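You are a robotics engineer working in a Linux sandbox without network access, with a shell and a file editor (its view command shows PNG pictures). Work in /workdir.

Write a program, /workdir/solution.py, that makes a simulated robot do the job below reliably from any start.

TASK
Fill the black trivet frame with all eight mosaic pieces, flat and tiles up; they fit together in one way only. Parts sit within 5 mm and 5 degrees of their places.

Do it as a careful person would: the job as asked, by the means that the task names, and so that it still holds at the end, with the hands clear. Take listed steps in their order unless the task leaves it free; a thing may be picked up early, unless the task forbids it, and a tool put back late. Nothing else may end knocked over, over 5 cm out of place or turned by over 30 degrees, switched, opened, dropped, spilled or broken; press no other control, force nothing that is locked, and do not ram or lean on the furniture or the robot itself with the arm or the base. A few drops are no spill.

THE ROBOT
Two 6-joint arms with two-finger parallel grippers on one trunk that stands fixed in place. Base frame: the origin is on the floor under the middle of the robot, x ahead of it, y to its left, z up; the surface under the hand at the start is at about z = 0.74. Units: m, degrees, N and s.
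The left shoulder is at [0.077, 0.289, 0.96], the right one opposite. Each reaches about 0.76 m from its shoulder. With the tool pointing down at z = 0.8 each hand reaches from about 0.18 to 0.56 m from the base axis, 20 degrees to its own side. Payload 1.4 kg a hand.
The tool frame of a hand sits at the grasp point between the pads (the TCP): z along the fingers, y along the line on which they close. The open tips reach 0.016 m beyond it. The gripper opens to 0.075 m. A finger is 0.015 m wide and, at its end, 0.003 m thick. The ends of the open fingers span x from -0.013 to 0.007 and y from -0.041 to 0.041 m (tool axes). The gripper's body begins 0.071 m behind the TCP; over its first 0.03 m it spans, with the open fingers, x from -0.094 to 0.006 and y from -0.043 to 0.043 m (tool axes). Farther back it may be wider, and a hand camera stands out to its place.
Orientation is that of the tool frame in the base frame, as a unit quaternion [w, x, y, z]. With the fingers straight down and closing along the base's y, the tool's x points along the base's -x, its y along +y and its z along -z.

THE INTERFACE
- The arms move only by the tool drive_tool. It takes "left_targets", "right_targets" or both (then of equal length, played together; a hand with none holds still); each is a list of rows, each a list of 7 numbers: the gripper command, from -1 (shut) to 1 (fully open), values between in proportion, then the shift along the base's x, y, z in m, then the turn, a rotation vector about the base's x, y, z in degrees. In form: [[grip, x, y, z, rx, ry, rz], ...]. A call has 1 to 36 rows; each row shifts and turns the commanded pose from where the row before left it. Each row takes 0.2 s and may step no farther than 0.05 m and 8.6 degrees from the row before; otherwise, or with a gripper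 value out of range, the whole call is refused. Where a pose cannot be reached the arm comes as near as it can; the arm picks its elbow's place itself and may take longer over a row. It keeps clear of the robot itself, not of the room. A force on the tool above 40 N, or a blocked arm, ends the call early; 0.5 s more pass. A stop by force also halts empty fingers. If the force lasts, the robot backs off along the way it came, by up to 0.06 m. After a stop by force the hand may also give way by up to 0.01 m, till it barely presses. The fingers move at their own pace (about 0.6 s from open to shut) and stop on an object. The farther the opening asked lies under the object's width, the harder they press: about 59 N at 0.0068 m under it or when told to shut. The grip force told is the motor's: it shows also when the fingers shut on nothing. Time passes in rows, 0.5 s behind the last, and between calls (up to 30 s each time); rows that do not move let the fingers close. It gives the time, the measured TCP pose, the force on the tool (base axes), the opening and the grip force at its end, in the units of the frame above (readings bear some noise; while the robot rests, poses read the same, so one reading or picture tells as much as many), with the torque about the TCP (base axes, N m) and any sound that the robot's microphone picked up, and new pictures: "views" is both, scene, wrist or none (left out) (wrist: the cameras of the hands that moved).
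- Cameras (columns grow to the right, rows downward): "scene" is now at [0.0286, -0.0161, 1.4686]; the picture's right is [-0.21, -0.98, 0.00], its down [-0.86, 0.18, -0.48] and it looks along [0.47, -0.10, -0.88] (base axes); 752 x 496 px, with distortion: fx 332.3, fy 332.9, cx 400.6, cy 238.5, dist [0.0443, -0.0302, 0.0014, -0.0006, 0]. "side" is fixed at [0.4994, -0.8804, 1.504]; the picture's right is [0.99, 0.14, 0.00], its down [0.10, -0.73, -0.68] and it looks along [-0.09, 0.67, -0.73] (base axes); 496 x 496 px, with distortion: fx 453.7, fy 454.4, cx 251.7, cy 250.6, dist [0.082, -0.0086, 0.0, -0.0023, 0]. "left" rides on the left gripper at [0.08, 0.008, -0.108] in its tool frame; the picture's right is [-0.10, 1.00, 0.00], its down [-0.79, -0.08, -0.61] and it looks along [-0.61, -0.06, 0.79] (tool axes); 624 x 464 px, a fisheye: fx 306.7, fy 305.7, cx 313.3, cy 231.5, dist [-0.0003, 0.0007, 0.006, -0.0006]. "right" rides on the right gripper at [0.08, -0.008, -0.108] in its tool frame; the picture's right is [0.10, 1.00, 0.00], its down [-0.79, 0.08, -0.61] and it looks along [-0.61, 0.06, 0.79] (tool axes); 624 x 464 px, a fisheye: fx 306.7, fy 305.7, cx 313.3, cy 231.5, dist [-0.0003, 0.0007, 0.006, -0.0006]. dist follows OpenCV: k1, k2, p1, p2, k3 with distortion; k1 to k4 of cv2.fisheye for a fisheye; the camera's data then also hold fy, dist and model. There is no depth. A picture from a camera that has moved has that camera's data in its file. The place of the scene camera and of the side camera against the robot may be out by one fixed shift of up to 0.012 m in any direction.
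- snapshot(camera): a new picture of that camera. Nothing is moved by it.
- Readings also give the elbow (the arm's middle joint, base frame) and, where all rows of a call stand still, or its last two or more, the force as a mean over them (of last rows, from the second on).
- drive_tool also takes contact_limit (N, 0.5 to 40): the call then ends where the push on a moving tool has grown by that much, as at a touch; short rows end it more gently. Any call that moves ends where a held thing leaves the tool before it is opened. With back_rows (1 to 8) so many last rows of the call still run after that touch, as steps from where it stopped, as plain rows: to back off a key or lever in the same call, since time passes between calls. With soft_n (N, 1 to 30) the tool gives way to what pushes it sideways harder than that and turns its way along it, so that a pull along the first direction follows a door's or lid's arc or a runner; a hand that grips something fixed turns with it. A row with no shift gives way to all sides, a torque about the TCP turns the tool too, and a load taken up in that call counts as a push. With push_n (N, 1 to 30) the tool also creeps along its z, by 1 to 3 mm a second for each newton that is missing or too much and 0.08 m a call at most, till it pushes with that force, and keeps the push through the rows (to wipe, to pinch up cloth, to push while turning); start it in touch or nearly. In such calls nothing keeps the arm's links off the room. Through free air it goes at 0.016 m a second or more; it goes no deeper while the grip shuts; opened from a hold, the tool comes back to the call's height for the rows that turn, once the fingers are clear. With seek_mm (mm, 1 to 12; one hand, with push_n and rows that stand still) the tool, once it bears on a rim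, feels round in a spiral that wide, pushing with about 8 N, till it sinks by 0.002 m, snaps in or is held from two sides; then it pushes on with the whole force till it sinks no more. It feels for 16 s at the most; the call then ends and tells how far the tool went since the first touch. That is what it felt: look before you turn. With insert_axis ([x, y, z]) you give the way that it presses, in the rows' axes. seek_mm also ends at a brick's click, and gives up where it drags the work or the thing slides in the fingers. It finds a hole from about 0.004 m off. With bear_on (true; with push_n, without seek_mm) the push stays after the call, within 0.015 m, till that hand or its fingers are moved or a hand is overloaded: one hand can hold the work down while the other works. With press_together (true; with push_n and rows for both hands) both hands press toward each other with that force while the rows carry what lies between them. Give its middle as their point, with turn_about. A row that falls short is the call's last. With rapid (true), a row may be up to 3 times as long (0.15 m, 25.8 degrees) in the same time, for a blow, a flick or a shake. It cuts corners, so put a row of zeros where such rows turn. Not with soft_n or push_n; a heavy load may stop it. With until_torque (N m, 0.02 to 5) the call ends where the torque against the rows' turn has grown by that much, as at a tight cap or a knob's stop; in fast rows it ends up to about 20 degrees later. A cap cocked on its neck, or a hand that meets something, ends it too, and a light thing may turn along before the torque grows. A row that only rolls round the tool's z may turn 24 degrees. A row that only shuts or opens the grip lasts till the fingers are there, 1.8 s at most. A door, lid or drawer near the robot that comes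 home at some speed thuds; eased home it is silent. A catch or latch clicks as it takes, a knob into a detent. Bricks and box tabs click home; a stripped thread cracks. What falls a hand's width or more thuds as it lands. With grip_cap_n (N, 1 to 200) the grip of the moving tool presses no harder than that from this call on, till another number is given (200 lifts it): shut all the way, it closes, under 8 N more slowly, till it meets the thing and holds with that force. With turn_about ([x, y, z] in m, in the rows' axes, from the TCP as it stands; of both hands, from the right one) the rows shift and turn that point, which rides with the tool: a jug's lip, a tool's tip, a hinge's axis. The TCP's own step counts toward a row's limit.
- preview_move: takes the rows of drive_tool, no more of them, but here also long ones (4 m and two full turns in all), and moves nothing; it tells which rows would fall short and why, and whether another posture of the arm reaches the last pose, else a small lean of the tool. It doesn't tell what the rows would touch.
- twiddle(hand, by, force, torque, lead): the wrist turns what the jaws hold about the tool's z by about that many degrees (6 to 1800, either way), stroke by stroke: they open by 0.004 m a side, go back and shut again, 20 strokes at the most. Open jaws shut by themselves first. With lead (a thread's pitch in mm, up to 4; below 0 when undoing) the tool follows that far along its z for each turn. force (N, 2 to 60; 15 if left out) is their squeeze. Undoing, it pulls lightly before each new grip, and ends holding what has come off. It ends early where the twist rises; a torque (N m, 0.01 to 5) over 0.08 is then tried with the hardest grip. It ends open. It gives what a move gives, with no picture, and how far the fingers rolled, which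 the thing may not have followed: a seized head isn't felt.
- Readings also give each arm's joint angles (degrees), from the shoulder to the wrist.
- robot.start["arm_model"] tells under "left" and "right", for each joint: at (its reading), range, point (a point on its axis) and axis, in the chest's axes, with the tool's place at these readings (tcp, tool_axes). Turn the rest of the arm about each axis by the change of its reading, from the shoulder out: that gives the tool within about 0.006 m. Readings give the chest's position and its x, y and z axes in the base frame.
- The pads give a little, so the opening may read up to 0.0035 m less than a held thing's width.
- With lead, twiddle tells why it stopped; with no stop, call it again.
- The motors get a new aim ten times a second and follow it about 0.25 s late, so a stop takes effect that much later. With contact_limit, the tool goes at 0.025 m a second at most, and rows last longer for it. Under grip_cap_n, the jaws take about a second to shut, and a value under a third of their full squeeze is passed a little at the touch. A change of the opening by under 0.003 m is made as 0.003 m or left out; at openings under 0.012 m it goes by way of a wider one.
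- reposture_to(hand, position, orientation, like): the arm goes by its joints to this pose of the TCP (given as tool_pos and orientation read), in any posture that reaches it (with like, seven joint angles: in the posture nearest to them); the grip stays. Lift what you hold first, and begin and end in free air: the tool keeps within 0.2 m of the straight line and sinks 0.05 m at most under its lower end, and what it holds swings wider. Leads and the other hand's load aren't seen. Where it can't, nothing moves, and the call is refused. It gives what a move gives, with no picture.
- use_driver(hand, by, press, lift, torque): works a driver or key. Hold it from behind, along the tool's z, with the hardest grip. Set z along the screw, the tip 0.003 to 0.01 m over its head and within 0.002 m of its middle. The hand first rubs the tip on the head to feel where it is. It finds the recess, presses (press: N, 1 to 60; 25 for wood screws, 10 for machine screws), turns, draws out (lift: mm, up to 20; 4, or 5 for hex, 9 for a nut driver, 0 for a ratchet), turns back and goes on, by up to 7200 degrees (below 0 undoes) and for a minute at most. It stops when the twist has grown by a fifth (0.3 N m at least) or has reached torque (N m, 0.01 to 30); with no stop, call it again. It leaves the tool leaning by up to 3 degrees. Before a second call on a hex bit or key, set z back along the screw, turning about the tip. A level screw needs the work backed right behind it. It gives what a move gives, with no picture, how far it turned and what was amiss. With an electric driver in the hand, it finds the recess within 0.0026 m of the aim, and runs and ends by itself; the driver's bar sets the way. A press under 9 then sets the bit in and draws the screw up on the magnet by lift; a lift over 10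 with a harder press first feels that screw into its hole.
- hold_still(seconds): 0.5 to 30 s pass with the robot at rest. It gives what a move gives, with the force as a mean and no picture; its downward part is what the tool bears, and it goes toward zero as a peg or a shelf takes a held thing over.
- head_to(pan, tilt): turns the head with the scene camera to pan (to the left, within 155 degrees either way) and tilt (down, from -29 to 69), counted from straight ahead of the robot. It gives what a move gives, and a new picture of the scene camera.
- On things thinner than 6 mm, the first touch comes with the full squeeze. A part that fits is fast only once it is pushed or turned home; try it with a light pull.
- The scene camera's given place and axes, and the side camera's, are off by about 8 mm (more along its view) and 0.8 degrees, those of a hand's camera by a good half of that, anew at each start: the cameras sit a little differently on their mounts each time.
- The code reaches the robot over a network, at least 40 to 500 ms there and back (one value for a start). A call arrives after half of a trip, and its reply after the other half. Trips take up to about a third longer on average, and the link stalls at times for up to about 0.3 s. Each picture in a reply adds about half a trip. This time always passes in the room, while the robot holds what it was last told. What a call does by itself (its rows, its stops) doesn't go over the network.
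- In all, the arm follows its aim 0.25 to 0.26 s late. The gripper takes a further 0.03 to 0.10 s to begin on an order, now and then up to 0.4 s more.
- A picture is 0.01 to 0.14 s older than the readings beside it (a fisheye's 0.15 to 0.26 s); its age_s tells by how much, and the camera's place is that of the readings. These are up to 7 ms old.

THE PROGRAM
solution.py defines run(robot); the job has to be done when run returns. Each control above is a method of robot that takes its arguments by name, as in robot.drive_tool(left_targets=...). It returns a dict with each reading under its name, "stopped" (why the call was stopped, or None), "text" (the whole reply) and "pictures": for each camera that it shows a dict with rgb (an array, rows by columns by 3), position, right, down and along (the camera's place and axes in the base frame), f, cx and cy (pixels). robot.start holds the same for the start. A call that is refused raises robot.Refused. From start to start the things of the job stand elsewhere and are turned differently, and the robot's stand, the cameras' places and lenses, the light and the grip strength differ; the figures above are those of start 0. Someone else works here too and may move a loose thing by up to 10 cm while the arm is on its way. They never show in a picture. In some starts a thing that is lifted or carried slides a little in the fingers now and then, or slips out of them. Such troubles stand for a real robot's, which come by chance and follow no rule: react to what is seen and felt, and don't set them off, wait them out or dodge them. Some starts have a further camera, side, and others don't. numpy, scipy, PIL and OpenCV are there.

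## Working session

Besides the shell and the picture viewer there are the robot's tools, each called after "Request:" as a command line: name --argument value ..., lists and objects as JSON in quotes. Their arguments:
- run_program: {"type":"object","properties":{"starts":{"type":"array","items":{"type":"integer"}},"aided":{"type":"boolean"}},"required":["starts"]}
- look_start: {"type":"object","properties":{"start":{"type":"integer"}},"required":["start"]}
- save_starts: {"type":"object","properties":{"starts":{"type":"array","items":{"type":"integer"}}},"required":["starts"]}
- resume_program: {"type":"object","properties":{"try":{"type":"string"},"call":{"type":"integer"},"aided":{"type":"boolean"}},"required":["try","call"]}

Start 0 reads:
clock: 0.0
left_tool_pos: [0.3153, 0.1094, 0.9581]
left_orientation: [-0.001, 0.003, 1.0, -0.004]
left_ft_force: [-0.8, 1.0, 0.9]
left_torque: [-0.02, -0.02, 0.0]
left_width: 0.0751
left_finger_force: 0.1
left_joint angles: [32.3, 18.1, 0.0, 88.5, 73.2, 89.6, 32.1]
left_elbow: [0.1459, 0.2452, 1.211]
right_tool_pos: [0.2507, -0.4698, 1.0239]
right_orientation: [0.0, 0.003, 1.0, -0.006]
right_ft_force: [0.5, -0.5, -0.2]
right_torque: [-0.02, 0.03, -0.03]
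right_width: 0.0751
right_finger_force: 0.1
right_joint angles: [-35.6, 4.2, 0.0, 90.2, 85.2, 90.6, -35.3]
right_elbow: [0.0919, -0.3232, 1.223]
chest position: [-0.0001, 0.0001, 0.96]
chest axes: [[1.0, 0.0, 0.0], [0.0, 1.0, 0.0], [0.0, 0.0, 1.0]]
head pan, tilt: [-12.2, 61.1]
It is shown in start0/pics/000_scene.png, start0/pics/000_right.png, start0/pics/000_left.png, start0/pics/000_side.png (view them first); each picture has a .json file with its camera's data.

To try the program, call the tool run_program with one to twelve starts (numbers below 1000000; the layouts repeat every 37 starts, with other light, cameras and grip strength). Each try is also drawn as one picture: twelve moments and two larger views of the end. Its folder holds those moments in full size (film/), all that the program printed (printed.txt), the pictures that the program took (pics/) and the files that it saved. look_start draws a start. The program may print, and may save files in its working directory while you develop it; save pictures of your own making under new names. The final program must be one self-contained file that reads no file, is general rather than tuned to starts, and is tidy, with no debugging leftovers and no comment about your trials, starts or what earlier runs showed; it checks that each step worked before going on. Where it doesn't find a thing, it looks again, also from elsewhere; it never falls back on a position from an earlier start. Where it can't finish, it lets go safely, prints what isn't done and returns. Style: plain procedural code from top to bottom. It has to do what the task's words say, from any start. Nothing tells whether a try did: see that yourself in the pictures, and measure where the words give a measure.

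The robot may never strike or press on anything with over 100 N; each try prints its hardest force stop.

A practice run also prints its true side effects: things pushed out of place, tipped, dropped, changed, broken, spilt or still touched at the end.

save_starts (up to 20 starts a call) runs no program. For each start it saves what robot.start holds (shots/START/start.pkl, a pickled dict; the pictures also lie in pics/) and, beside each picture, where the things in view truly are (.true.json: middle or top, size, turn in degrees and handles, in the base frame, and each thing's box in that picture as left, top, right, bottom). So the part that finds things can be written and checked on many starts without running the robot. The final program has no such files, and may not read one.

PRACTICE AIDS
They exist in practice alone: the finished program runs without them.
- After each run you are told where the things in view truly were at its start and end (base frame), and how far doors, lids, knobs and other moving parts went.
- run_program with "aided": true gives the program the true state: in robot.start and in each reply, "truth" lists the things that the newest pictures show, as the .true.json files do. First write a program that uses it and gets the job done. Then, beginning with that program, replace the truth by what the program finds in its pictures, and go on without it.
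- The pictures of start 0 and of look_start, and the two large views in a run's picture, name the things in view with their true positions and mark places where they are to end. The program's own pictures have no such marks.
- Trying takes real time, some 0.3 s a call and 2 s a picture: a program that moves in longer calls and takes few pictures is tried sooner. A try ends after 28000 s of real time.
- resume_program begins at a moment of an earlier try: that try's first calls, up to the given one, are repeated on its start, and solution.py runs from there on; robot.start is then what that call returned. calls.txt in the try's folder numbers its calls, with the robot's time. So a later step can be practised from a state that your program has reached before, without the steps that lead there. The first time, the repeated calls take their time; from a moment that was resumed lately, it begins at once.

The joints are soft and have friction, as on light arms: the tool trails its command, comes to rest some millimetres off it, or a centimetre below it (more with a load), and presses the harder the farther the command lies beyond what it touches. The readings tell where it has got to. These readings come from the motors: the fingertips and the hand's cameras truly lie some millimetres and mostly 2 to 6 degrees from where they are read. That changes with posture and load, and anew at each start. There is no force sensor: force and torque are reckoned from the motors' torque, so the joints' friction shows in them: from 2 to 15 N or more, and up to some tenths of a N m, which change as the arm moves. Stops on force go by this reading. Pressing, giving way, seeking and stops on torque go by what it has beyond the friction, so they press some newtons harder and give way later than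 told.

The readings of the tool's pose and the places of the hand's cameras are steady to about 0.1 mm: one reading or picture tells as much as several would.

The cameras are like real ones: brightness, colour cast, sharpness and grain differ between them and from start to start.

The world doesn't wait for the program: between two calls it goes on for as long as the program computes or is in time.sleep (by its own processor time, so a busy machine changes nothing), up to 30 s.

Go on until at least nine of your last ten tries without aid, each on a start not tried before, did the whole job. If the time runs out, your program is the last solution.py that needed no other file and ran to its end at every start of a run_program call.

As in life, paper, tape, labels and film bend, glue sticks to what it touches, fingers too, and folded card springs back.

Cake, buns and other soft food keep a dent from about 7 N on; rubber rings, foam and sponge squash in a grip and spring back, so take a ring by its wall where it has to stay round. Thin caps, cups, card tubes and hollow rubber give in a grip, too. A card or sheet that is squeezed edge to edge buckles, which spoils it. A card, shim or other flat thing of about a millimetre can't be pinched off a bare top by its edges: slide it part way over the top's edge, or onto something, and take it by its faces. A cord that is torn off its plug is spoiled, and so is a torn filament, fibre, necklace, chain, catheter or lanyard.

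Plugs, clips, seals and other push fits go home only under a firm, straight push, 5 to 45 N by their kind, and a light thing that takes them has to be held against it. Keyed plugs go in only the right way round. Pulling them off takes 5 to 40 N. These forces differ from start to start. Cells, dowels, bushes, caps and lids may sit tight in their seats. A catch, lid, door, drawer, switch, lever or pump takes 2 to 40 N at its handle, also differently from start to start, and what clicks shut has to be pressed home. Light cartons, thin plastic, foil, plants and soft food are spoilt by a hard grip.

```bash
cd /workdir; ls -laR . | head -50; cat start0/pics/*.json; nproc; free -g; python3 -c "import cv2, scipy, numpy; print(cv2.__version__, scipy.__version__, numpy.__version__)"; pip list 2>/dev/null | head -60
```

```text
.:
total 16
drwxr-xr-x  4 agent agent 4096 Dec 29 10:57 .
drwxr-xr-x 22 root  root  4096 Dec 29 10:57 ..
drwxr-xr-x  2 agent agent 4096 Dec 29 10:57 pics
drwxr-xr-x  3 agent agent 4096 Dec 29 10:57 start0

./pics:
total 8
drwxr-xr-x 2 agent agent 4096 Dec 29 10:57 .
drwxr-xr-x 4 agent agent 4096 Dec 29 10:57 ..

./start0:
total 12
drwxr-xr-x 3 agent agent 4096 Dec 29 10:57 .
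drwxr-xr-x 4 agent agent 4096 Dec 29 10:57 ..
drwxr-xr-x 2 agent agent 4096 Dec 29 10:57 pics

./start0/pics:
total 1692
drwxr-xr-x 2 agent agent   4096 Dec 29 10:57 .
drwxr-xr-x 3 agent agent   4096 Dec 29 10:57 ..
-rw-r--r-- 1 agent agent    275 Jan  1  1970 000_left.json
-rw-r--r-- 1 agent agent 385009 Jan  1  1970 000_left.png
-rw-r--r-- 1 agent agent    275 Jan  1  1970 000_right.json
-rw-r--r-- 1 agent agent 367153 Jan  1  1970 000_right.png
-rw-r--r-- 1 agent agent    278 Jan  1  1970 000_scene.json
-rw-r--r-- 1 agent agent 562153 Jan  1  1970 000_scene.png
-rw-r--r-- 1 agent agent    271 Jan  1  1970 000_side.json
-rw-r--r-- 1 agent agent 385072 Jan  1  1970 000_side.png
{"position": [0.2348, 0.1176, 1.0667], "right": [0.1028, 0.9946, -0.0088], "down": [0.7885, -0.0761, 0.6103], "along": [0.6063, -0.0697, -0.7921], "f": 306.7, "cx": 313.3, "cy": 231.5, "fy": 305.7, "dist": [-0.0003, 0.0007, 0.006, -0.0006], "model": "fisheye", "age_s": 0.19}{"position": [0.1703, -0.4763, 1.1322], "right": [-0.0917, 0.9957, -0.0122], "down": [0.789, 0.0801, 0.6092], "along": [0.6076, 0.0462, -0.7929], "f": 306.7, "cx": 313.3, "cy": 231.5, "fy": 305.7, "dist": [-0.0003, 0.0007, 0.006, -0.0006], "model": "fisheye", "age_s": 0.241}{"position": [0.0286, -0.0161, 1.4686], "right": [-0.2107, -0.9776, 0.0], "down": [-0.8555, 0.1844, -0.4839], "along": [0.473, -0.1019, -0.8751], "f": 332.3, "cx": 400.6, "cy": 238.5, "fy": 332.9, "dist": [0.0443, -0.0302, 0.0014, -0.0006, 0], "model": "radial", "age_s": 0.032}{"position": [0.4994, -0.8804, 1.504], "right": [0.9905, 0.1375, 0.0], "down": [0.1007, -0.7253, -0.681], "along": [-0.0936, 0.6745, -0.7323], "f": 453.7, "cx": 251.7, "cy": 250.6, "fy": 454.4, "dist": [0.082, -0.0086, 0.0, -0.0023, 0], "model": "radial", "age_s": 0.081}2
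               total        used        free      shared  buff/cache   available
Mem:               3           0           3           0           0           3
Swap:              0           0           0
4.12.0 1.16.1 2.3.5
```

View /workdir/start0/pics/000_scene.png

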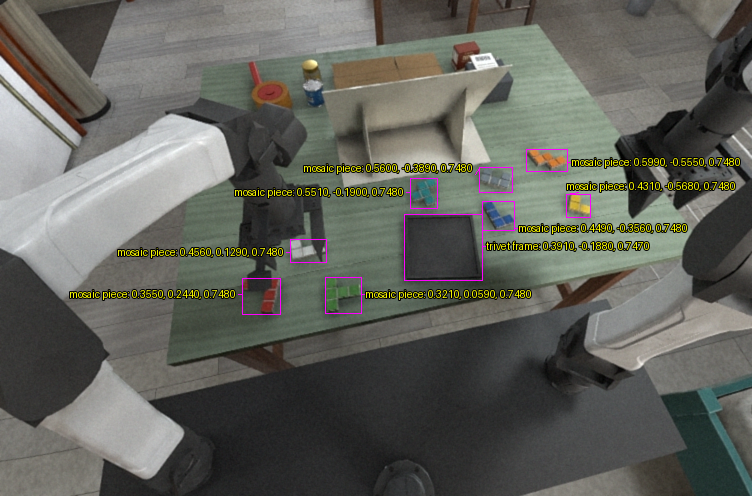

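View /workdir/start0/pics/000_right.png

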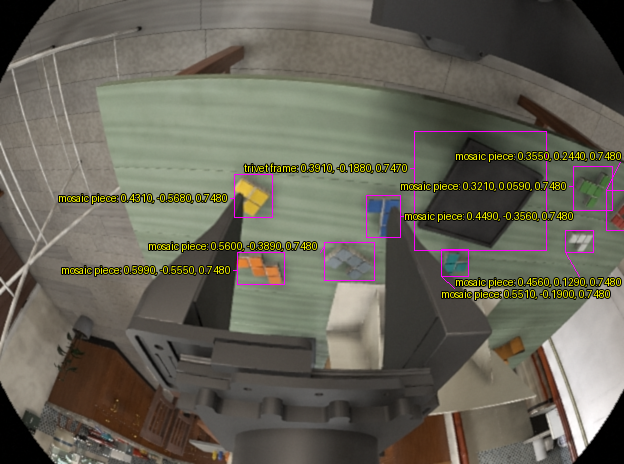

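View /workdir/start0/pics/000_left.png

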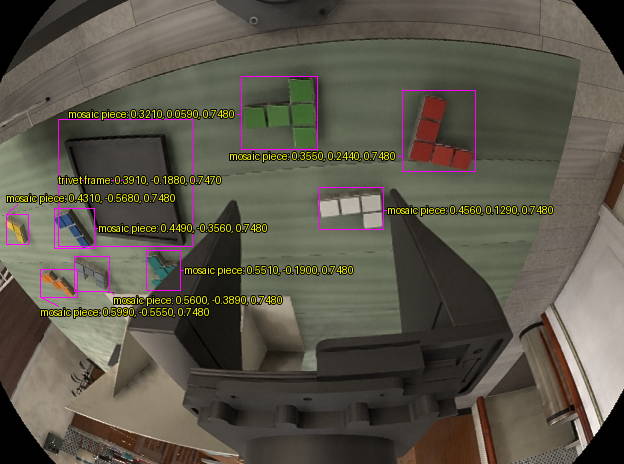

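View /workdir/start0/pics/000_side.png

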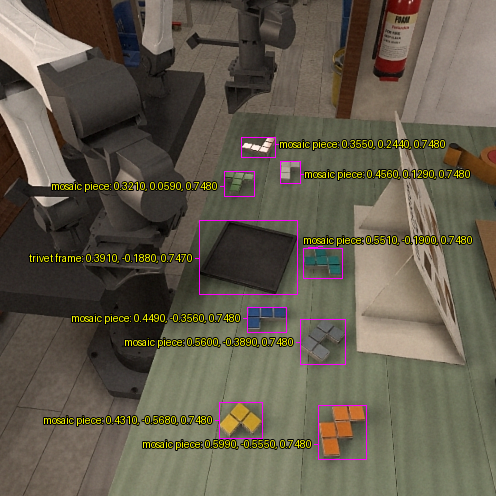

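Request:
save_starts --starts '[0,1,2,3,4,5,6,7,8,9,10,11,12,13,14,15,16,17,18,19]'

```text
shots/0: start.pkl, pics/000_scene.true.json, pics/000_right.true.json, pics/000_left.true.json, pics/000_side.true.json
shots/1: start.pkl, pics/000_scene.true.json, pics/000_right.true.json, pics/000_left.true.json, pics/000_side.true.json
shots/2: start.pkl, pics/000_scene.true.json, pics/000_right.true.json, pics/000_left.true.json, pics/000_side.true.json
shots/3: start.pkl, pics/000_scene.true.json, pics/000_right.true.json, pics/000_left.true.json, pics/000_side.true.json
shots/4: start.pkl, pics/000_scene.true.json, pics/000_right.true.json, pics/000_left.true.json, pics/000_side.true.json
shots/5: start.pkl, pics/000_scene.true.json, pics/000_right.true.json, pics/000_left.true.json, pics/000_side.true.json
shots/6: start.pkl, pics/000_scene.true.json, pics/000_right.true.json, pics/000_left.true.json, pics/000_side.true.json
shots/7: start.pkl, pics/000_scene.true.json, pics/000_right.true.json, pics/000_left.true.json, pics/000_side.true.json
shots/8: start.pkl, pics/000_scene.true.json, pics/000_right.true.json, pics/000_left.true.json, pics/000_side.true.json
shots/9: start.pkl, pics/000_scene.true.json, pics/000_right.true.json, pics/000_left.true.json, pics/000_side.true.json
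shots/10: start.pkl, pics/000_scene.true.json, pics/000_right.true.json, pics/000_left.true.json, pics/000_side.true.json
shots/11: start.pkl, pics/000_scene.true.json, pics/000_right.true.json, pics/000_left.true.json, pics/000_side.true.json
shots/12: start.pkl, pics/000_scene.true.json, pics/000_right.true.json, pics/000_left.true.json, pics/000_side.true.json
shots/13: start.pkl, pics/000_scene.true.json, pics/000_right.true.json, pics/000_left.true.json, pics/000_side.true.json
shots/14: start.pkl, pics/000_scene.true.json, pics/000_right.true.json, pics/000_left.true.json, pics/000_side.true.json
shots/15: start.pkl, pics/000_scene.true.json, pics/000_right.true.json, pics/000_left.true.json, pics/000_side.true.json
shots/16: start.pkl, pics/000_scene.true.json, pics/000_right.true.json, pics/000_left.true.json, pics/000_side.true.json
shots/17: start.pkl, pics/000_scene.true.json, pics/000_right.true.json, pics/000_left.true.json, pics/000_side.true.json
shots/18: start.pkl, pics/000_scene.true.json, pics/000_right.true.json, pics/000_left.true.json, pics/000_side.true.json
shots/19: start.pkl, pics/000_scene.true.json, pics/000_right.true.json, pics/000_left.true.json, pics/000_side.true.json
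```

```bash
cd /workdir; ls -R shots/0; cat shots/0/pics/000_scene.true.json; echo; python3 -c "
import pickle
s=pickle.load(open('shots/0/start.pkl','rb'))
for k,v in s.items():
    if k=='pictures':
        for c,p in v.items(): print(c,{a:(b if a!='rgb' else b.shape) for a,b in p.items()})
    else: print(k,repr(v))
"
```

```text
shots/0:
pics
start.pkl

shots/0/pics:
000_left.json
000_left.png
000_left.true.json
000_right.json
000_right.png
000_right.true.json
000_scene.json
000_scene.png
000_scene.true.json
000_side.json
000_side.png
000_side.true.json
{"time_s": 0.0, "things": [{"name": "trivet frame", "centre": [0.391, -0.188, 0.747], "size": [0.173, 0.173, 0.015], "yaw": 169.0, "tilt": 0, "foot_top_z": [0.74, 0.755], "box": [404, 214, 482, 280]}, {"name": "mosaic piece", "centre": [0.431, -0.568, 0.748], "size": [0.051, 0.051, 0.016], "yaw": 58.0, "tilt": 0, "foot_top_z": [0.74, 0.756], "box": [566, 194, 590, 217]}, {"name": "mosaic piece", "centre": [0.456, 0.129, 0.748], "size": [0.051, 0.077, 0.016], "yaw": 4.0, "tilt": 0, "foot_top_z": [0.74, 0.756], "box": [290, 239, 326, 262]}, {"name": "mosaic piece", "centre": [0.449, -0.356, 0.748], "size": [0.077, 0.051, 0.016], "yaw": 7.0, "tilt": 0, "foot_top_z": [0.74, 0.756], "box": [482, 201, 514, 230]}, {"name": "mosaic piece", "centre": [0.551, -0.19, 0.748], "size": [0.077, 0.077, 0.016], "yaw": -172.0, "tilt": 0, "foot_top_z": [0.74, 0.756], "box": [410, 178, 437, 208]}, {"name": "mosaic piece", "centre": [0.56, -0.389, 0.748], "size": [0.051, 0.077, 0.016], "yaw": 147.0, "tilt": 0, "foot_top_z": [0.74, 0.756], "box": [479, 167, 512, 192]}, {"name": "mosaic piece", "centre": [0.321, 0.059, 0.748], "size": [0.077, 0.077, 0.016], "yaw": 177.0, "tilt": 0, "foot_top_z": [0.74, 0.756], "box": [325, 277, 361, 313]},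 {"name": "mosaic piece", "centre": [0.599, -0.555, 0.748], "size": [0.077, 0.077, 0.016], "yaw": 101.0, "tilt": 0, "foot_top_z": [0.74, 0.756], "box": [526, 149, 567, 171]}, {"name": "mosaic piece", "centre": [0.355, 0.244, 0.748], "size": [0.077, 0.077, 0.016], "yaw": -103.0, "tilt": 0, "foot_top_z": [0.74, 0.756], "box": [242, 278, 280, 314]}]}
stopped None
text 'clock: 0.0\nleft_tool_pos: [0.3153, 0.1094, 0.9581]\nleft_orientation: [-0.001, 0.003, 1.0, -0.004]\nleft_ft_force: [-0.8, 1.0, 0.9]\nleft_torque: [-0.02, -0.02, 0.0]\nleft_width: 0.0751\nleft_finger_force: 0.1\nleft_joint angles: [32.3, 18.1, 0.0, 88.5, 73.2, 89.6, 32.1]\nleft_elbow: [0.1459, 0.2452, 1.211]\nright_tool_pos: [0.2507, -0.4698, 1.0239]\nright_orientation: [0.0, 0.003, 1.0, -0.006]\nright_ft_force: [0.5, -0.5, -0.2]\nright_torque: [-0.02, 0.03, -0.03]\nright_width: 0.0751\nright_finger_force: 0.1\nright_joint angles: [-35.6, 4.2, 0.0, 90.2, 85.2, 90.6, -35.3]\nright_elbow: [0.0919, -0.3232, 1.223]\nchest position: [-0.0001, 0.0001, 0.96]\nchest axes: [[1.0, 0.0, 0.0], [0.0, 1.0, 0.0], [0.0, 0.0, 1.0]]\nhead pan, tilt: [-12.2, 61.1]'
clock 0.0
left_tool_pos [0.3153, 0.1094, 0.9581]
left_orientation [-0.001, 0.003, 1.0, -0.004]
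left_ft_force [-0.8, 1.0, 0.9]
left_torque [-0.02, -0.02, 0.0]
left_width 0.0751
left_finger_force 0.1
left_joint angles [32.3, 18.1, 0.0, 88.5, 73.2, 89.6, 32.1]
left_elbow [0.1459, 0.2452, 1.211]
right_tool_pos [0.2507, -0.4698, 1.0239]
right_orientation [0.0, 0.003, 1.0, -0.006]
right_ft_force [0.5, -0.5, -0.2]
right_torque [-0.02, 0.03, -0.03]
right_width 0.0751
right_finger_force 0.1
right_joint angles [-35.6, 4.2, 0.0, 90.2, 85.2, 90.6, -35.3]
right_elbow [0.0919, -0.3232, 1.223]
chest position [-0.0001, 0.0001, 0.96]
chest axes [[1.0, 0.0, 0.0], [0.0, 1.0, 0.0], [0.0, 0.0, 1.0]]
head pan, tilt [-12.2, 61.1]
scene {'position': array([ 0.0286, -0.0161,  1.4686]), 'right': array([-0.2107, -0.9776,  0.    ]), 'down': array([-0.8555,  0.1844, -0.4839]), 'along': array([ 0.473 , -0.1019, -0.8751]), 'f': 332.3, 'cx': 400.6, 'cy': 238.5, 'fy': 332.9, 'dist': array([ 0.0443, -0.0302,  0.0014, -0.0006,  0.    ]), 'model': 'radial', 'age_s': 0.032, 'rgb': (496, 752, 3)}
right {'position': array([ 0.1703, -0.4763,  1.1322]), 'right': array([-0.0917,  0.9957, -0.0122]), 'down': array([0.789 , 0.0801, 0.6092]), 'along': array([ 0.6076,  0.0462, -0.7929]), 'f': 306.7, 'cx': 313.3, 'cy': 231.5, 'fy': 305.7, 'dist': array([-0.0003,  0.0007,  0.006 , -0.0006]), 'model': 'fisheye', 'age_s': 0.241, 'rgb': (464, 624, 3)}
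left {'position': array([0.2348, 0.1176, 1.0667]), 'right': array([ 0.1028,  0.9946, -0.0088]), 'down': array([ 0.7885, -0.0761,  0.6103]), 'along': array([ 0.6063, -0.0697, -0.7921]), 'f': 306.7, 'cx': 313.3, 'cy': 231.5, 'fy': 305.7, 'dist': array([-0.0003,  0.0007,  0.006 , -0.0006]), 'model': 'fisheye', 'age_s': 0.19, 'rgb': (464, 624, 3)}
side {'position': array([ 0.4994, -0.8804,  1.504 ]), 'right': array([0.9905, 0.1375, 0.    ]), 'down': array([ 0.1007, -0.7253, -0.681 ]), 'along': array([-0.0936,  0.6745, -0.7323]), 'f': 453.7, 'cx': 251.7, 'cy': 250.6, 'fy': 454.4, 'dist': array([ 0.082 , -0.0086,  0.    , -0.0023,  0.    ]), 'model': 'radial', 'age_s': 0.081, 'rgb': (496, 496, 3)}
arm_model {'left': {'at': [32.35, 18.12, 0.0, 88.45, 73.24, 89.59, 32.07], 'range': [[-148.0, 173.0], [-88.0, 118.0], [0.0, 0.0], [2.0, 175.0], [-88.0, 88.0], [2.0, 178.0], [-118.0, 118.0]], 'point': [[0.06, 0.3, -0.0409], [0.0769, 0.2893, 0.0], [0.0769, 0.2893, 0.0], [0.1463, 0.2453, 0.2509], [0.3591, 0.1106, 0.2385], [0.3927, 0.0893, 0.1647], [0.3593, 0.1102, 0.1292]], 'axis': [[0.0, 0.0, -1.0], [0.535, 0.8448, 0.0], [0.0, 0.0, 0.0], [0.535, 0.8448, 0.0], [0.535, 0.8448, 0.0], [0.8448, -0.535, 0.0032], [0.0011, 0.0078, 1.0]], 'slides': [False, False, False, False, False, False, False], 'tcp': [0.3151, 0.1094, -0.0017], 'tool_axes': [[-1.0, 0.0049, 0.0011], [0.0049, 1.0, -0.0078], [-0.0011, -0.0078, -1.0]]}, 'right': {'at': [-35.6, 4.21, 0.0, 90.23, 85.18, 90.56, -35.28], 'range': [[-148.0, 173.0], [-88.0, 118.0], [0.0, 0.0], [2.0, 175.0], [-88.0, 88.0], [2.0, 178.0], [-118.0, 118.0]], 'point': [[0.06, -0.3, -0.0409], [0.0763, -0.3116, 0.0], [0.0763, -0.3116, 0.0], [0.092, -0.3229, 0.2633], [0.2944, -0.4678, 0.3041], [0.3269, -0.4911, 0.2304], [0.2948, -0.4685, 0.1948]], 'axis': [[0.0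, 0.0, 1.0], [0.5822, 0.8131, 0.0], [0.0, 0.0, 0.0], [0.5822, 0.8131, 0.0], [0.5822, 0.8131, 0.0], [-0.813, 0.5822, -0.0065], [-0.0004, -0.0118, -0.9999]], 'slides': [False, False, False, False, False, False, False], 'tcp': [0.2507, -0.4698, 0.0639], 'tool_axes': [[-1.0, 0.0057, 0.0003], [0.0057, 0.9999, -0.0118], [-0.0004, -0.0118, -0.9999]]}}
```

```bash
cd /workdir; mkdir -p dev; cat > dev/mont.py <<'E'
import cv2,sys,numpy as np
def mont(files,cols,out,scale=1.0):
    ims=[cv2.imread(f) for f in files]
    ims=[cv2.resize(i,None,fx=scale,fy=scale,interpolation=cv2.INTER_AREA) for i in ims]
    h=max(i.shape[0] for i in ims); w=max(i.shape[1] for i in ims)
    rows=(len(ims)+cols-1)//cols
    M=np.zeros((rows*h,cols*w,3),np.uint8)
    for k,i in enumerate(ims):
        cv2.putText(i,files[k][-34:],(3,12),0,0.4,(0,255,255),1)
        M[k//cols*h:k//cols*h+i.shape[0],k%cols*w:k%cols*w+i.shape[1]]=i
    cv2.imwrite(out,M)
if __name__=='__main__':
    mont(sys.argv[4:],int(sys.argv[2]),sys.argv[1],float(sys.argv[3]))
E
python3 dev/mont.py dev/m1.jpg 2 1 shots/{1,2,3,4,5,6}/pics/000_scene.png
python3 - <<'E'
import json,pickle
for i in range(20):
    s=pickle.load(open(f'/workdir/shots/{i}/start.pkl','rb'))
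    th={}
    for c in s['pictures']:
        for t in json.load(open(f'/workdir/shots/{i}/pics/000_{c}.true.json'))['things']:
            th[tuple(t['centre'])]=t
    print(i,s['left_tool_pos'],s['right_tool_pos'],s['head pan, tilt'],s['chest position'],s['pictures']['scene']['position'], s['pictures']['scene']['f'])
    for t in th.values(): print('    ',t['name'],t['centre'],t['size'],t['yaw'],t['tilt'],t['foot_top_z'])
    if i>3: break
E
```

```text
0 [0.3153, 0.1094, 0.9581] [0.2507, -0.4698, 1.0239] [-12.2, 61.1] [-0.0001, 0.0001, 0.96] [ 0.0286 -0.0161  1.4686] 332.3
     trivet frame [0.391, -0.188, 0.747] [0.173, 0.173, 0.015] 169.0 0 [0.74, 0.755]
     mosaic piece [0.431, -0.568, 0.748] [0.051, 0.051, 0.016] 58.0 0 [0.74, 0.756]
     mosaic piece [0.456, 0.129, 0.748] [0.051, 0.077, 0.016] 4.0 0 [0.74, 0.756]
     mosaic piece [0.449, -0.356, 0.748] [0.077, 0.051, 0.016] 7.0 0 [0.74, 0.756]
     mosaic piece [0.551, -0.19, 0.748] [0.077, 0.077, 0.016] -172.0 0 [0.74, 0.756]
     mosaic piece [0.56, -0.389, 0.748] [0.051, 0.077, 0.016] 147.0 0 [0.74, 0.756]
     mosaic piece [0.321, 0.059, 0.748] [0.077, 0.077, 0.016] 177.0 0 [0.74, 0.756]
     mosaic piece [0.599, -0.555, 0.748] [0.077, 0.077, 0.016] 101.0 0 [0.74, 0.756]
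     mosaic piece [0.355, 0.244, 0.748] [0.077, 0.077, 0.016] -103.0 0 [0.74, 0.756]
1 [0.3466, 0.1921, 0.958] [0.2699, -0.4474, 0.9557] [-14.9, 63.0] [-0.0001, -0.0001, 0.9602] [ 0.0248 -0.0189  1.4661] 382.0
     trivet frame [0.408, -0.164, 0.747] [0.173, 0.173, 0.015] -81.0 0 [0.74, 0.755]
     mosaic piece [0.468, -0.318, 0.748] [0.051, 0.051, 0.016] -9.0 0 [0.74, 0.756]
     mosaic piece [0.558, 0.206, 0.748] [0.051, 0.077, 0.016] -44.0 0 [0.74, 0.756]
     mosaic piece [0.367, -0.474, 0.748] [0.077, 0.051, 0.016] 158.0 0 [0.74, 0.756]
     mosaic piece [0.309, 0.009, 0.748] [0.077, 0.077, 0.016] 88.0 0 [0.74, 0.756]
     mosaic piece [0.649, -0.428, 0.748] [0.051, 0.077, 0.016] -96.0 0 [0.74, 0.756]
     mosaic piece [0.396, 0.213, 0.748] [0.077, 0.077, 0.016] 93.0 0 [0.74, 0.756]
     mosaic piece [0.537, -0.473, 0.748] [0.077, 0.077, 0.016] -159.0 0 [0.74, 0.756]
     mosaic piece [0.43, 0.049, 0.748] [0.077, 0.077, 0.016] 53.0 0 [0.74, 0.756]
2 [0.3046, 0.1395, 0.9576] [0.2719, -0.4447, 0.9575] [-5.6, 56.3] [0.0, -0.0, 0.9599] [ 0.0368 -0.0081  1.4753] 385.4
     trivet frame [0.617, -0.163, 0.747] [0.173, 0.173, 0.015] 175.0 0 [0.74, 0.755]
     mosaic piece [0.455, -0.218, 0.748] [0.051, 0.051, 0.016] -67.0 0 [0.74, 0.756]
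     mosaic piece [0.471, 0.055, 0.748] [0.051, 0.077, 0.016] -108.0 0 [0.74, 0.756]
     mosaic piece [0.471, -0.405, 0.748] [0.077, 0.051, 0.016] -122.0 0 [0.74, 0.756]
     mosaic piece [0.436, 0.197, 0.748] [0.077, 0.077, 0.016] -3.0 0 [0.74, 0.756]
     mosaic piece [0.423, -0.119, 0.748] [0.051, 0.077, 0.016] 0.0 0 [0.74, 0.756]
     mosaic piece [0.578, 0.231, 0.748] [0.077, 0.077, 0.016] -66.0 0 [0.74, 0.756]
     mosaic piece [0.6, -0.35, 0.748] [0.077, 0.077, 0.016] 95.0 0 [0.74, 0.756]
     mosaic piece [0.617, 0.107, 0.748] [0.077, 0.077, 0.016] -24.0 0 [0.74, 0.756]
3 [0.2868, 0.271, 1.0227] [0.3054, -0.3799, 0.9547] [-3.5, 53.2] [0.0, 0.0001, 0.96] [ 0.0411 -0.0053  1.4798] 331.0
     trivet frame [0.429, -0.032, 0.747] [0.173, 0.173, 0.015] -103.0 0 [0.74, 0.755]
     mosaic piece [0.249, -0.099, 0.748] [0.051, 0.051, 0.016] -175.0 0 [0.74, 0.756]
     mosaic piece [0.476, 0.401, 0.748] [0.051, 0.077, 0.016] 124.0 0 [0.74, 0.756]
     mosaic piece [0.421, -0.384, 0.748] [0.077, 0.051, 0.016] -180.0 0 [0.74, 0.756]
     mosaic piece [0.307, 0.158, 0.748] [0.077, 0.077, 0.016] 118.0 0 [0.74, 0.756]
     mosaic piece [0.442, -0.206, 0.748] [0.051, 0.077, 0.016] -163.0 0 [0.74, 0.756]
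     mosaic piece [0.291, 0.289, 0.748] [0.077, 0.077, 0.016] 13.0 0 [0.74, 0.756]
     mosaic piece [0.303, -0.239, 0.748] [0.077, 0.077, 0.016] 23.0 0 [0.74, 0.756]
     mosaic piece [0.48, 0.185, 0.748] [0.077, 0.077, 0.016] -61.0 0 [0.74, 0.756]
4 [0.3669, 0.2072, 0.9578] [0.2682, -0.4494, 0.9574] [-17.4, 65.7] [0.0001, 0.0, 0.96] [ 0.0199 -0.0207  1.4628] 334.4
     trivet frame [0.328, -0.137, 0.747] [0.173, 0.173, 0.015] -177.0 0 [0.74, 0.755]
     mosaic piece [0.467, -0.291, 0.748] [0.051, 0.051, 0.016] -112.0 0 [0.74, 0.756]
     mosaic piece [0.425, 0.273, 0.748] [0.051, 0.077, 0.016] 91.0 0 [0.74, 0.756]
     mosaic piece [0.344, -0.536, 0.748] [0.077, 0.051, 0.016] 53.0 0 [0.74, 0.756]
     mosaic piece [0.388, 0.086, 0.748] [0.077, 0.077, 0.016] -148.0 0 [0.74, 0.756]
     mosaic piece [0.313, -0.326, 0.748] [0.051, 0.077, 0.016] -122.0 0 [0.74, 0.756]
     mosaic piece [0.251, 0.18, 0.748] [0.077, 0.077, 0.016] 114.0 0 [0.74, 0.756]
     mosaic piece [0.47, -0.468, 0.748] [0.077, 0.077, 0.016] 8.0 0 [0.74, 0.756]
     mosaic piece [0.493, -0.12, 0.748] [0.077, 0.077, 0.016] -150.0 0 [0.74, 0.756]
```

View /workdir/dev/m1.jpg

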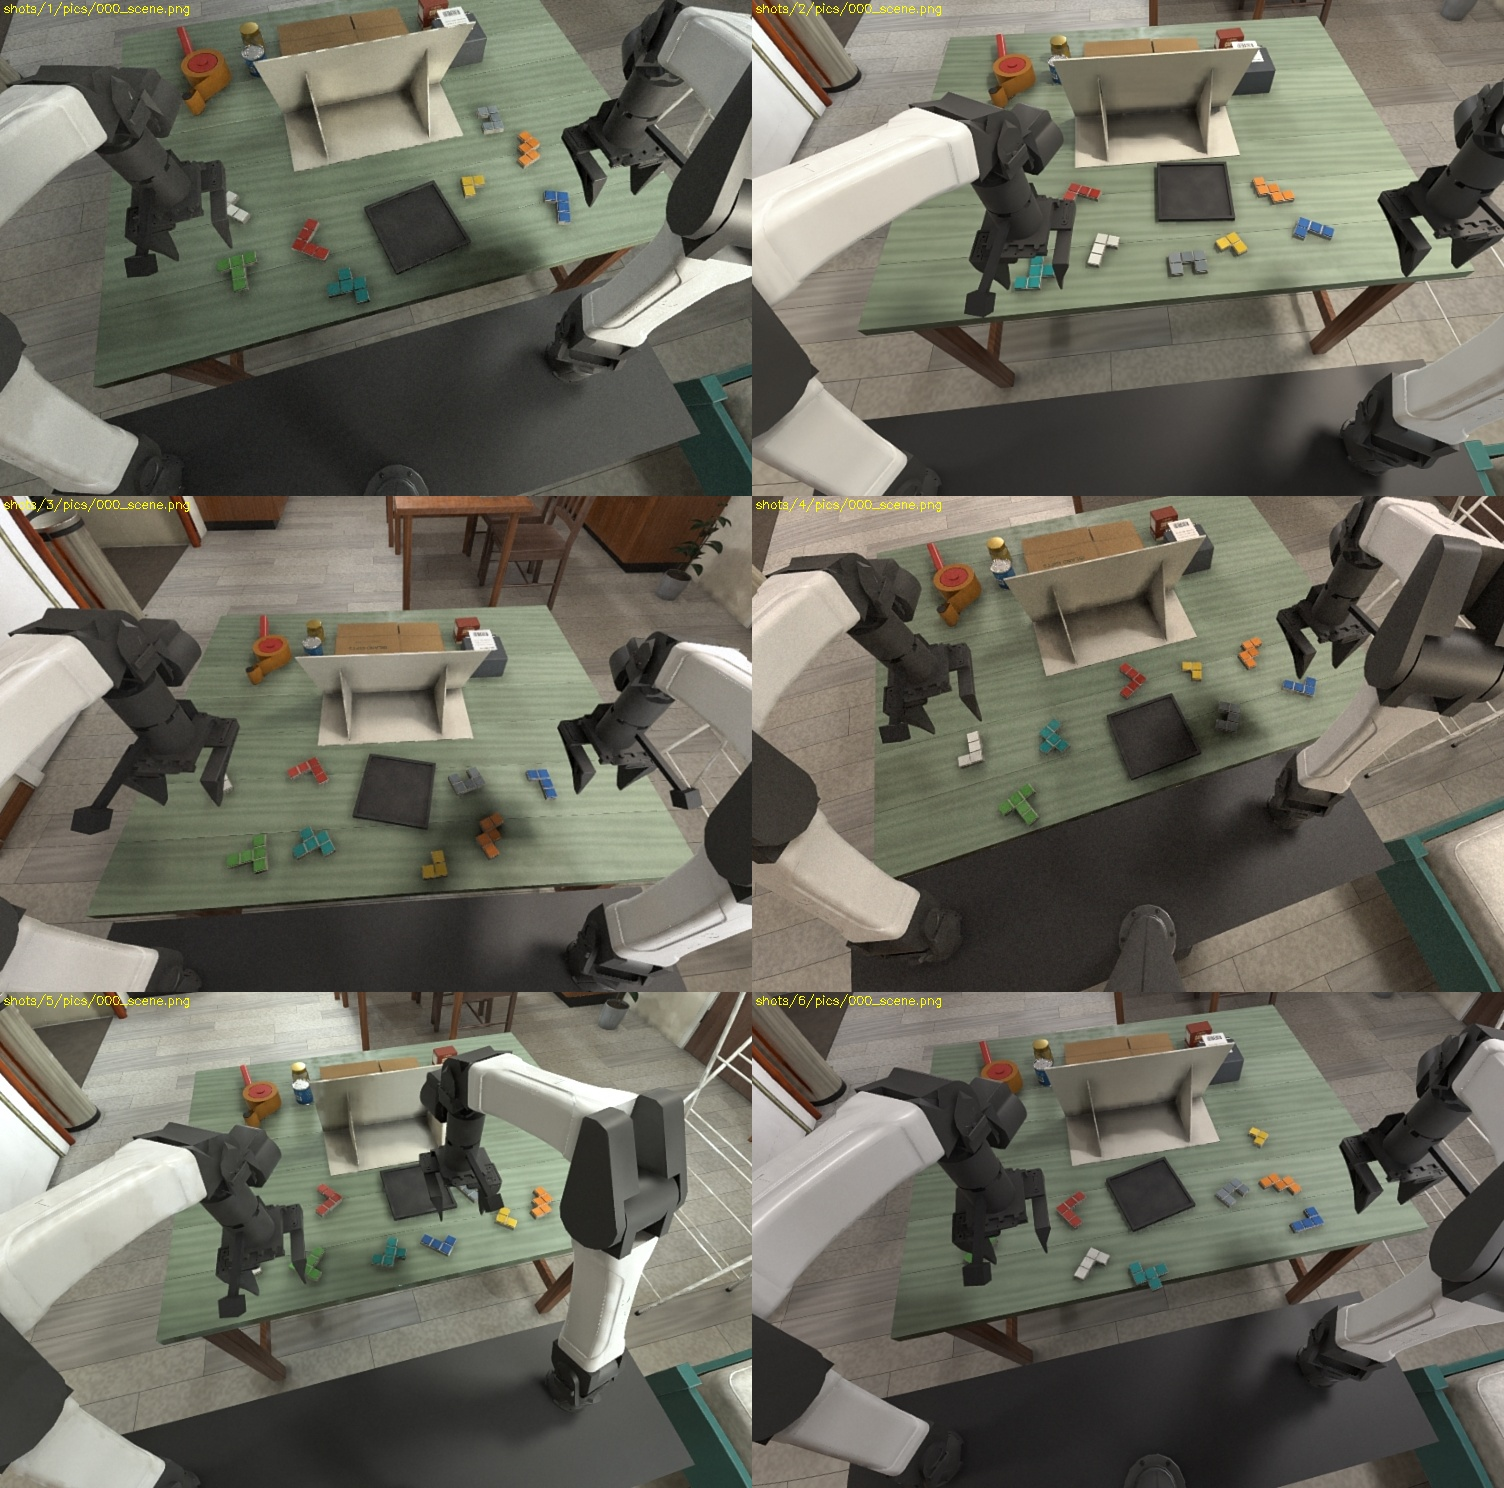

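```bash
cd /workdir; python3 - <<'E'
import json,pickle
import numpy as np, cv2
for i in range(20):
    s=pickle.load(open(f'/workdir/shots/{i}/start.pkl','rb'))
    th={}
    for c in s['pictures']:
        for t in json.load(open(f'/workdir/shots/{i}/pics/000_{c}.true.json'))['things']:
            th[tuple(t['centre'])]=t
    T=list(th.values())
    fr=[t for t in T if 'frame' in t['name']]
    print(i,len(T),'frame',fr[0]['centre'],fr[0]['yaw'],fr[0]['size'],[tuple(np.round(t['centre'][:2],2).tolist()) for t in T if 'piece' in t['name']], set(t['tilt'] for t in T), set(t['name'] for t in T if 'piece' not in t['name'] and 'frame' not in t['name']), list(s['pictures']))
im=cv2.imread('shots/0/pics/000_left.png')
cv2.imwrite('dev/z.png',cv2.resize(im[50:260,50:500],None,fx=3.4,fy=3.4,interpolation=cv2.INTER_CUBIC))
E
```

```text
0 9 frame [0.391, -0.188, 0.747] 169.0 [0.173, 0.173, 0.015] [(0.43, -0.57), (0.46, 0.13), (0.45, -0.36), (0.55, -0.19), (0.56, -0.39), (0.32, 0.06), (0.6, -0.56), (0.36, 0.24)] {0} set() ['scene', 'right', 'left', 'side']
1 9 frame [0.408, -0.164, 0.747] -81.0 [0.173, 0.173, 0.015] [(0.47, -0.32), (0.56, 0.21), (0.37, -0.47), (0.31, 0.01), (0.65, -0.43), (0.4, 0.21), (0.54, -0.47), (0.43, 0.05)] {0} set() ['scene', 'right', 'left', 'side']
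2 9 frame [0.617, -0.163, 0.747] 175.0 [0.173, 0.173, 0.015] [(0.46, -0.22), (0.47, 0.06), (0.47, -0.4), (0.44, 0.2), (0.42, -0.12), (0.58, 0.23), (0.6, -0.35), (0.62, 0.11)] {0} set() ['scene', 'right', 'left', 'side']
3 9 frame [0.429, -0.032, 0.747] -103.0 [0.173, 0.173, 0.015] [(0.25, -0.1), (0.48, 0.4), (0.42, -0.38), (0.31, 0.16), (0.44, -0.21), (0.29, 0.29), (0.3, -0.24), (0.48, 0.18)] {0} set() ['scene', 'right', 'left', 'side']
4 9 frame [0.328, -0.137, 0.747] -177.0 [0.173, 0.173, 0.015] [(0.47, -0.29), (0.42, 0.27), (0.34, -0.54), (0.39, 0.09), (0.31, -0.33), (0.25, 0.18), (0.47, -0.47), (0.49, -0.12)] {0} set() ['scene', 'right', 'left', 'side']
5 9 frame [0.616, -0.205, 0.747] -89.0 [0.173, 0.173, 0.015] [(0.47, -0.41), (0.49, 0.22), (0.44, -0.21), (0.44, -0.09), (0.58, -0.35), (0.46, 0.1), (0.49, -0.51), (0.64, 0.05)] {0} set() ['scene', 'right', 'left', 'side']
6 9 frame [0.54, -0.117, 0.747] -76.0 [0.173, 0.173, 0.015] [(0.66, -0.45), (0.37, 0.05), (0.38, -0.47), (0.32, -0.07), (0.49, -0.32), (0.48, 0.32), (0.49, -0.45), (0.53, 0.07)] {0} set() ['scene', 'right', 'left', 'side']
7 9 frame [0.474, -0.111, 0.747] 168.0 [0.173, 0.173, 0.015] [(0.43, -0.47), (0.64, 0.31), (0.42, -0.3), (0.47, 0.08), (0.62, -0.26), (0.47, 0.2), (0.53, -0.36), (0.62, 0.11)] {0} set() ['scene', 'right', 'left', 'side']
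8 9 frame [0.47, -0.109, 0.747] -95.0 [0.173, 0.173, 0.015] [(0.31, -0.07), (0.6, 0.26), (0.43, -0.47), (0.36, 0.11), (0.37, -0.27), (0.36, 0.24), (0.57, -0.49), (0.51, 0.06)] {0} set() ['scene', 'right', 'left', 'side']
9 9 frame [0.501, -0.108, 0.747] -5.0 [0.173, 0.173, 0.015] [(0.35, -0.25), (0.46, 0.2), (0.6, -0.41), (0.32, -0.06), (0.47, -0.32), (0.59, 0.22), (0.41, -0.48), (0.47, 0.06)] {0} set() ['scene', 'right', 'left', 'side']
10 9 frame [0.436, -0.072, 0.747] -82.0 [0.173, 0.173, 0.015] [(0.26, -0.45), (0.33, 0.27), (0.38, -0.45), (0.28, 0.06), (0.27, -0.15), (0.28, -0.04), (0.46, -0.32), (0.4, 0.15)] {0} set() ['scene', 'right', 'left', 'side']
11 10 frame [0.51, -0.229, 0.747] -177.0 [0.173, 0.173, 0.015] [(0.46, -0.44), (0.63, 0.13), (0.37, -0.31), (0.52, 0.02), (0.58, -0.42), (0.46, 0.15), (0.52, -0.61), (0.34, -0.18)] {0} {'leaflet'} ['scene', 'right', 'left', 'side']
12 9 frame [0.506, -0.064, 0.747] 107.0 [0.173, 0.173, 0.015] [(0.66, -0.27), (0.7, 0.19), (0.45, -0.4), (0.42, 0.14), (0.57, -0.38), (0.58, 0.32), (0.53, -0.52), (0.57, 0.11)] {0} set() ['scene', 'right', 'left', 'side']
13 9 frame [0.448, -0.035, 0.747] -87.0 [0.173, 0.173, 0.015] [(0.43, -0.23), (0.55, 0.29), (0.32, -0.39), (0.34, 0.15), (0.55, -0.18), (0.38, 0.32), (0.56, -0.37), (0.52, 0.15)] {0} set() ['scene', 'right', 'left', 'side']
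14 9 frame [0.46, -0.246, 0.747] -86.0 [0.173, 0.173, 0.015] [(0.56, -0.66), (0.46, 0.08), (0.34, -0.64), (0.34, -0.07), (0.44, -0.48), (0.34, 0.11), (0.61, -0.55), (0.49, -0.08)] {0} set() ['scene', 'right', 'left', 'side']
15 9 frame [0.501, -0.172, 0.747] 92.0 [0.173, 0.173, 0.015] [(0.37, -0.36), (0.41, 0.11), (0.47, -0.39), (0.42, 0.0), (0.66, -0.45), (0.53, 0.12), (0.58, -0.33), (0.67, 0.22)] {0} set() ['scene', 'right', 'left', 'side']
16 9 frame [0.403, -0.076, 0.747] -170.0 [0.173, 0.173, 0.015] [(0.59, -0.32), (0.58, 0.31), (0.39, -0.46), (0.39, 0.11), (0.6, -0.18), (0.41, 0.32), (0.48, -0.31), (0.59, 0.04)] {0} set() ['scene', 'right', 'left', 'side']
17 9 frame [0.445, -0.236, 0.747] 101.0 [0.173, 0.173, 0.015] [(0.37, -0.51), (0.67, 0.21), (0.54, -0.42), (0.39, -0.06), (0.41, -0.42), (0.43, 0.13), (0.47, -0.56), (0.52, 0.0)] {0} set() ['scene', 'right', 'left', 'side']
18 9 frame [0.36, -0.112, 0.747] 101.0 [0.173, 0.173, 0.015] [(0.56, -0.03), (0.52, 0.2), (0.41, -0.55), (0.45, 0.09), (0.5, -0.31), (0.4, 0.26), (0.38, -0.37), (0.56, 0.08)] {0} set() ['scene', 'right', 'left', 'side']
19 9 frame [0.5, -0.094, 0.747] 10.0 [0.173, 0.173, 0.015] [(0.53, -0.26), (0.63, 0.2), (0.54, -0.5), (0.45, 0.08), (0.64, -0.29), (0.5, 0.25), (0.49, -0.36), (0.57, 0.09)] {0} set() ['scene', 'right', 'left', 'side']
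```

View /workdir/dev/z.png

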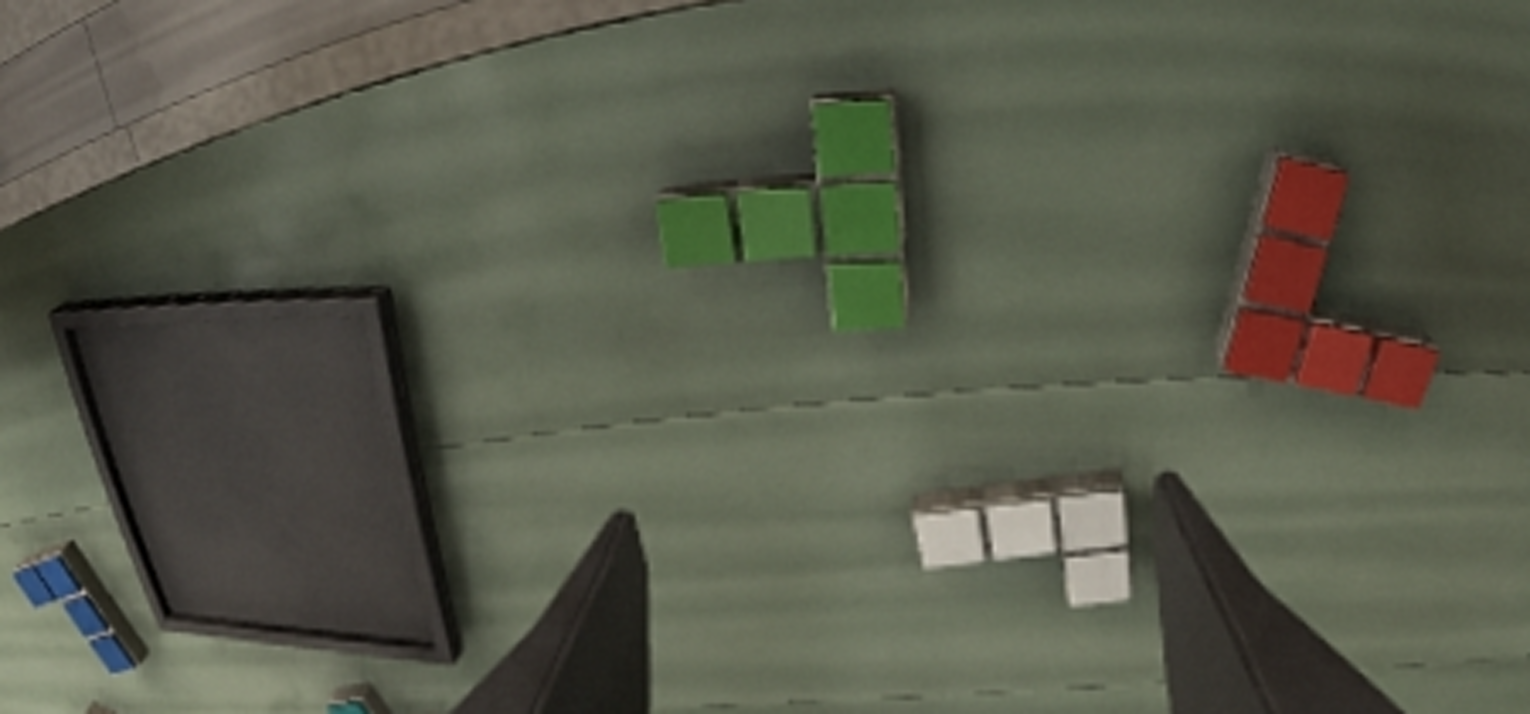

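```bash
cd /workdir; cat > dev/cam.py <<'E'
import numpy as np, cv2, pickle, json
def cam_R(p): return np.stack([np.array(p['right']),np.array(p['down']),np.array(p['along'])],1)
def proj_c(p,X):
    X=np.asarray(X,float); d=p['dist']
    if p['model']=='fisheye':
        r=np.hypot(X[...,0],X[...,1])+1e-12; th=np.arctan2(r,X[...,2]); t2=th*th
        s=th*(1+t2*(d[0]+t2*(d[1]+t2*(d[2]+t2*d[3]))))/r
        x=X[...,0]*s;y=X[...,1]*s
    else:
        a=X[...,0]/X[...,2];b=X[...,1]/X[...,2];r2=a*a+b*b
        k=1+r2*(d[0]+r2*(d[1]+r2*d[4]))
        x=a*k+2*d[2]*a*b+d[3]*(r2+2*a*a); y=b*k+d[2]*(r2+2*b*b)+2*d[3]*a*b
    return np.stack([p['f']*x+p['cx'],p['fy']*y+p['cy']],-1)
def proj(p,X): return proj_c(p,(np.asarray(X)-np.array(p['position']))@cam_R(p))
def top(p,x0,x1,y0,y1,z,res):
    xs=np.arange(x1,x0,-res);ys=np.arange(y1,y0,-res)
    X,Y=np.meshgrid(xs,ys,indexing='ij')
    uv=proj(p,np.stack([X,Y,np.full_like(X,z)],-1)).astype(np.float32)
    return cv2.remap(p['rgb'],uv[...,0],uv[...,1],cv2.INTER_CUBIC)
def load(i): return pickle.load(open(f'/workdir/shots/{i}/start.pkl','rb'))
def truth(i):
    th={}
    for c in load(i)['pictures']:
        for t in json.load(open(f'/workdir/shots/{i}/pics/000_{c}.true.json'))['things']:
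            th[tuple(t['centre'])]=t
    return list(th.values())
E
cd dev; python3 - <<'E'
from cam import *
ims=[]
for i in (1,2):
    s=load(i)
    ims.append(top(s['pictures']['scene'],0.2,0.75,-0.65,0.4,0.756,0.0007))
cv2.imwrite('z.png',np.vstack(ims)[...,::-1])
E
```

```text
(no output)
```

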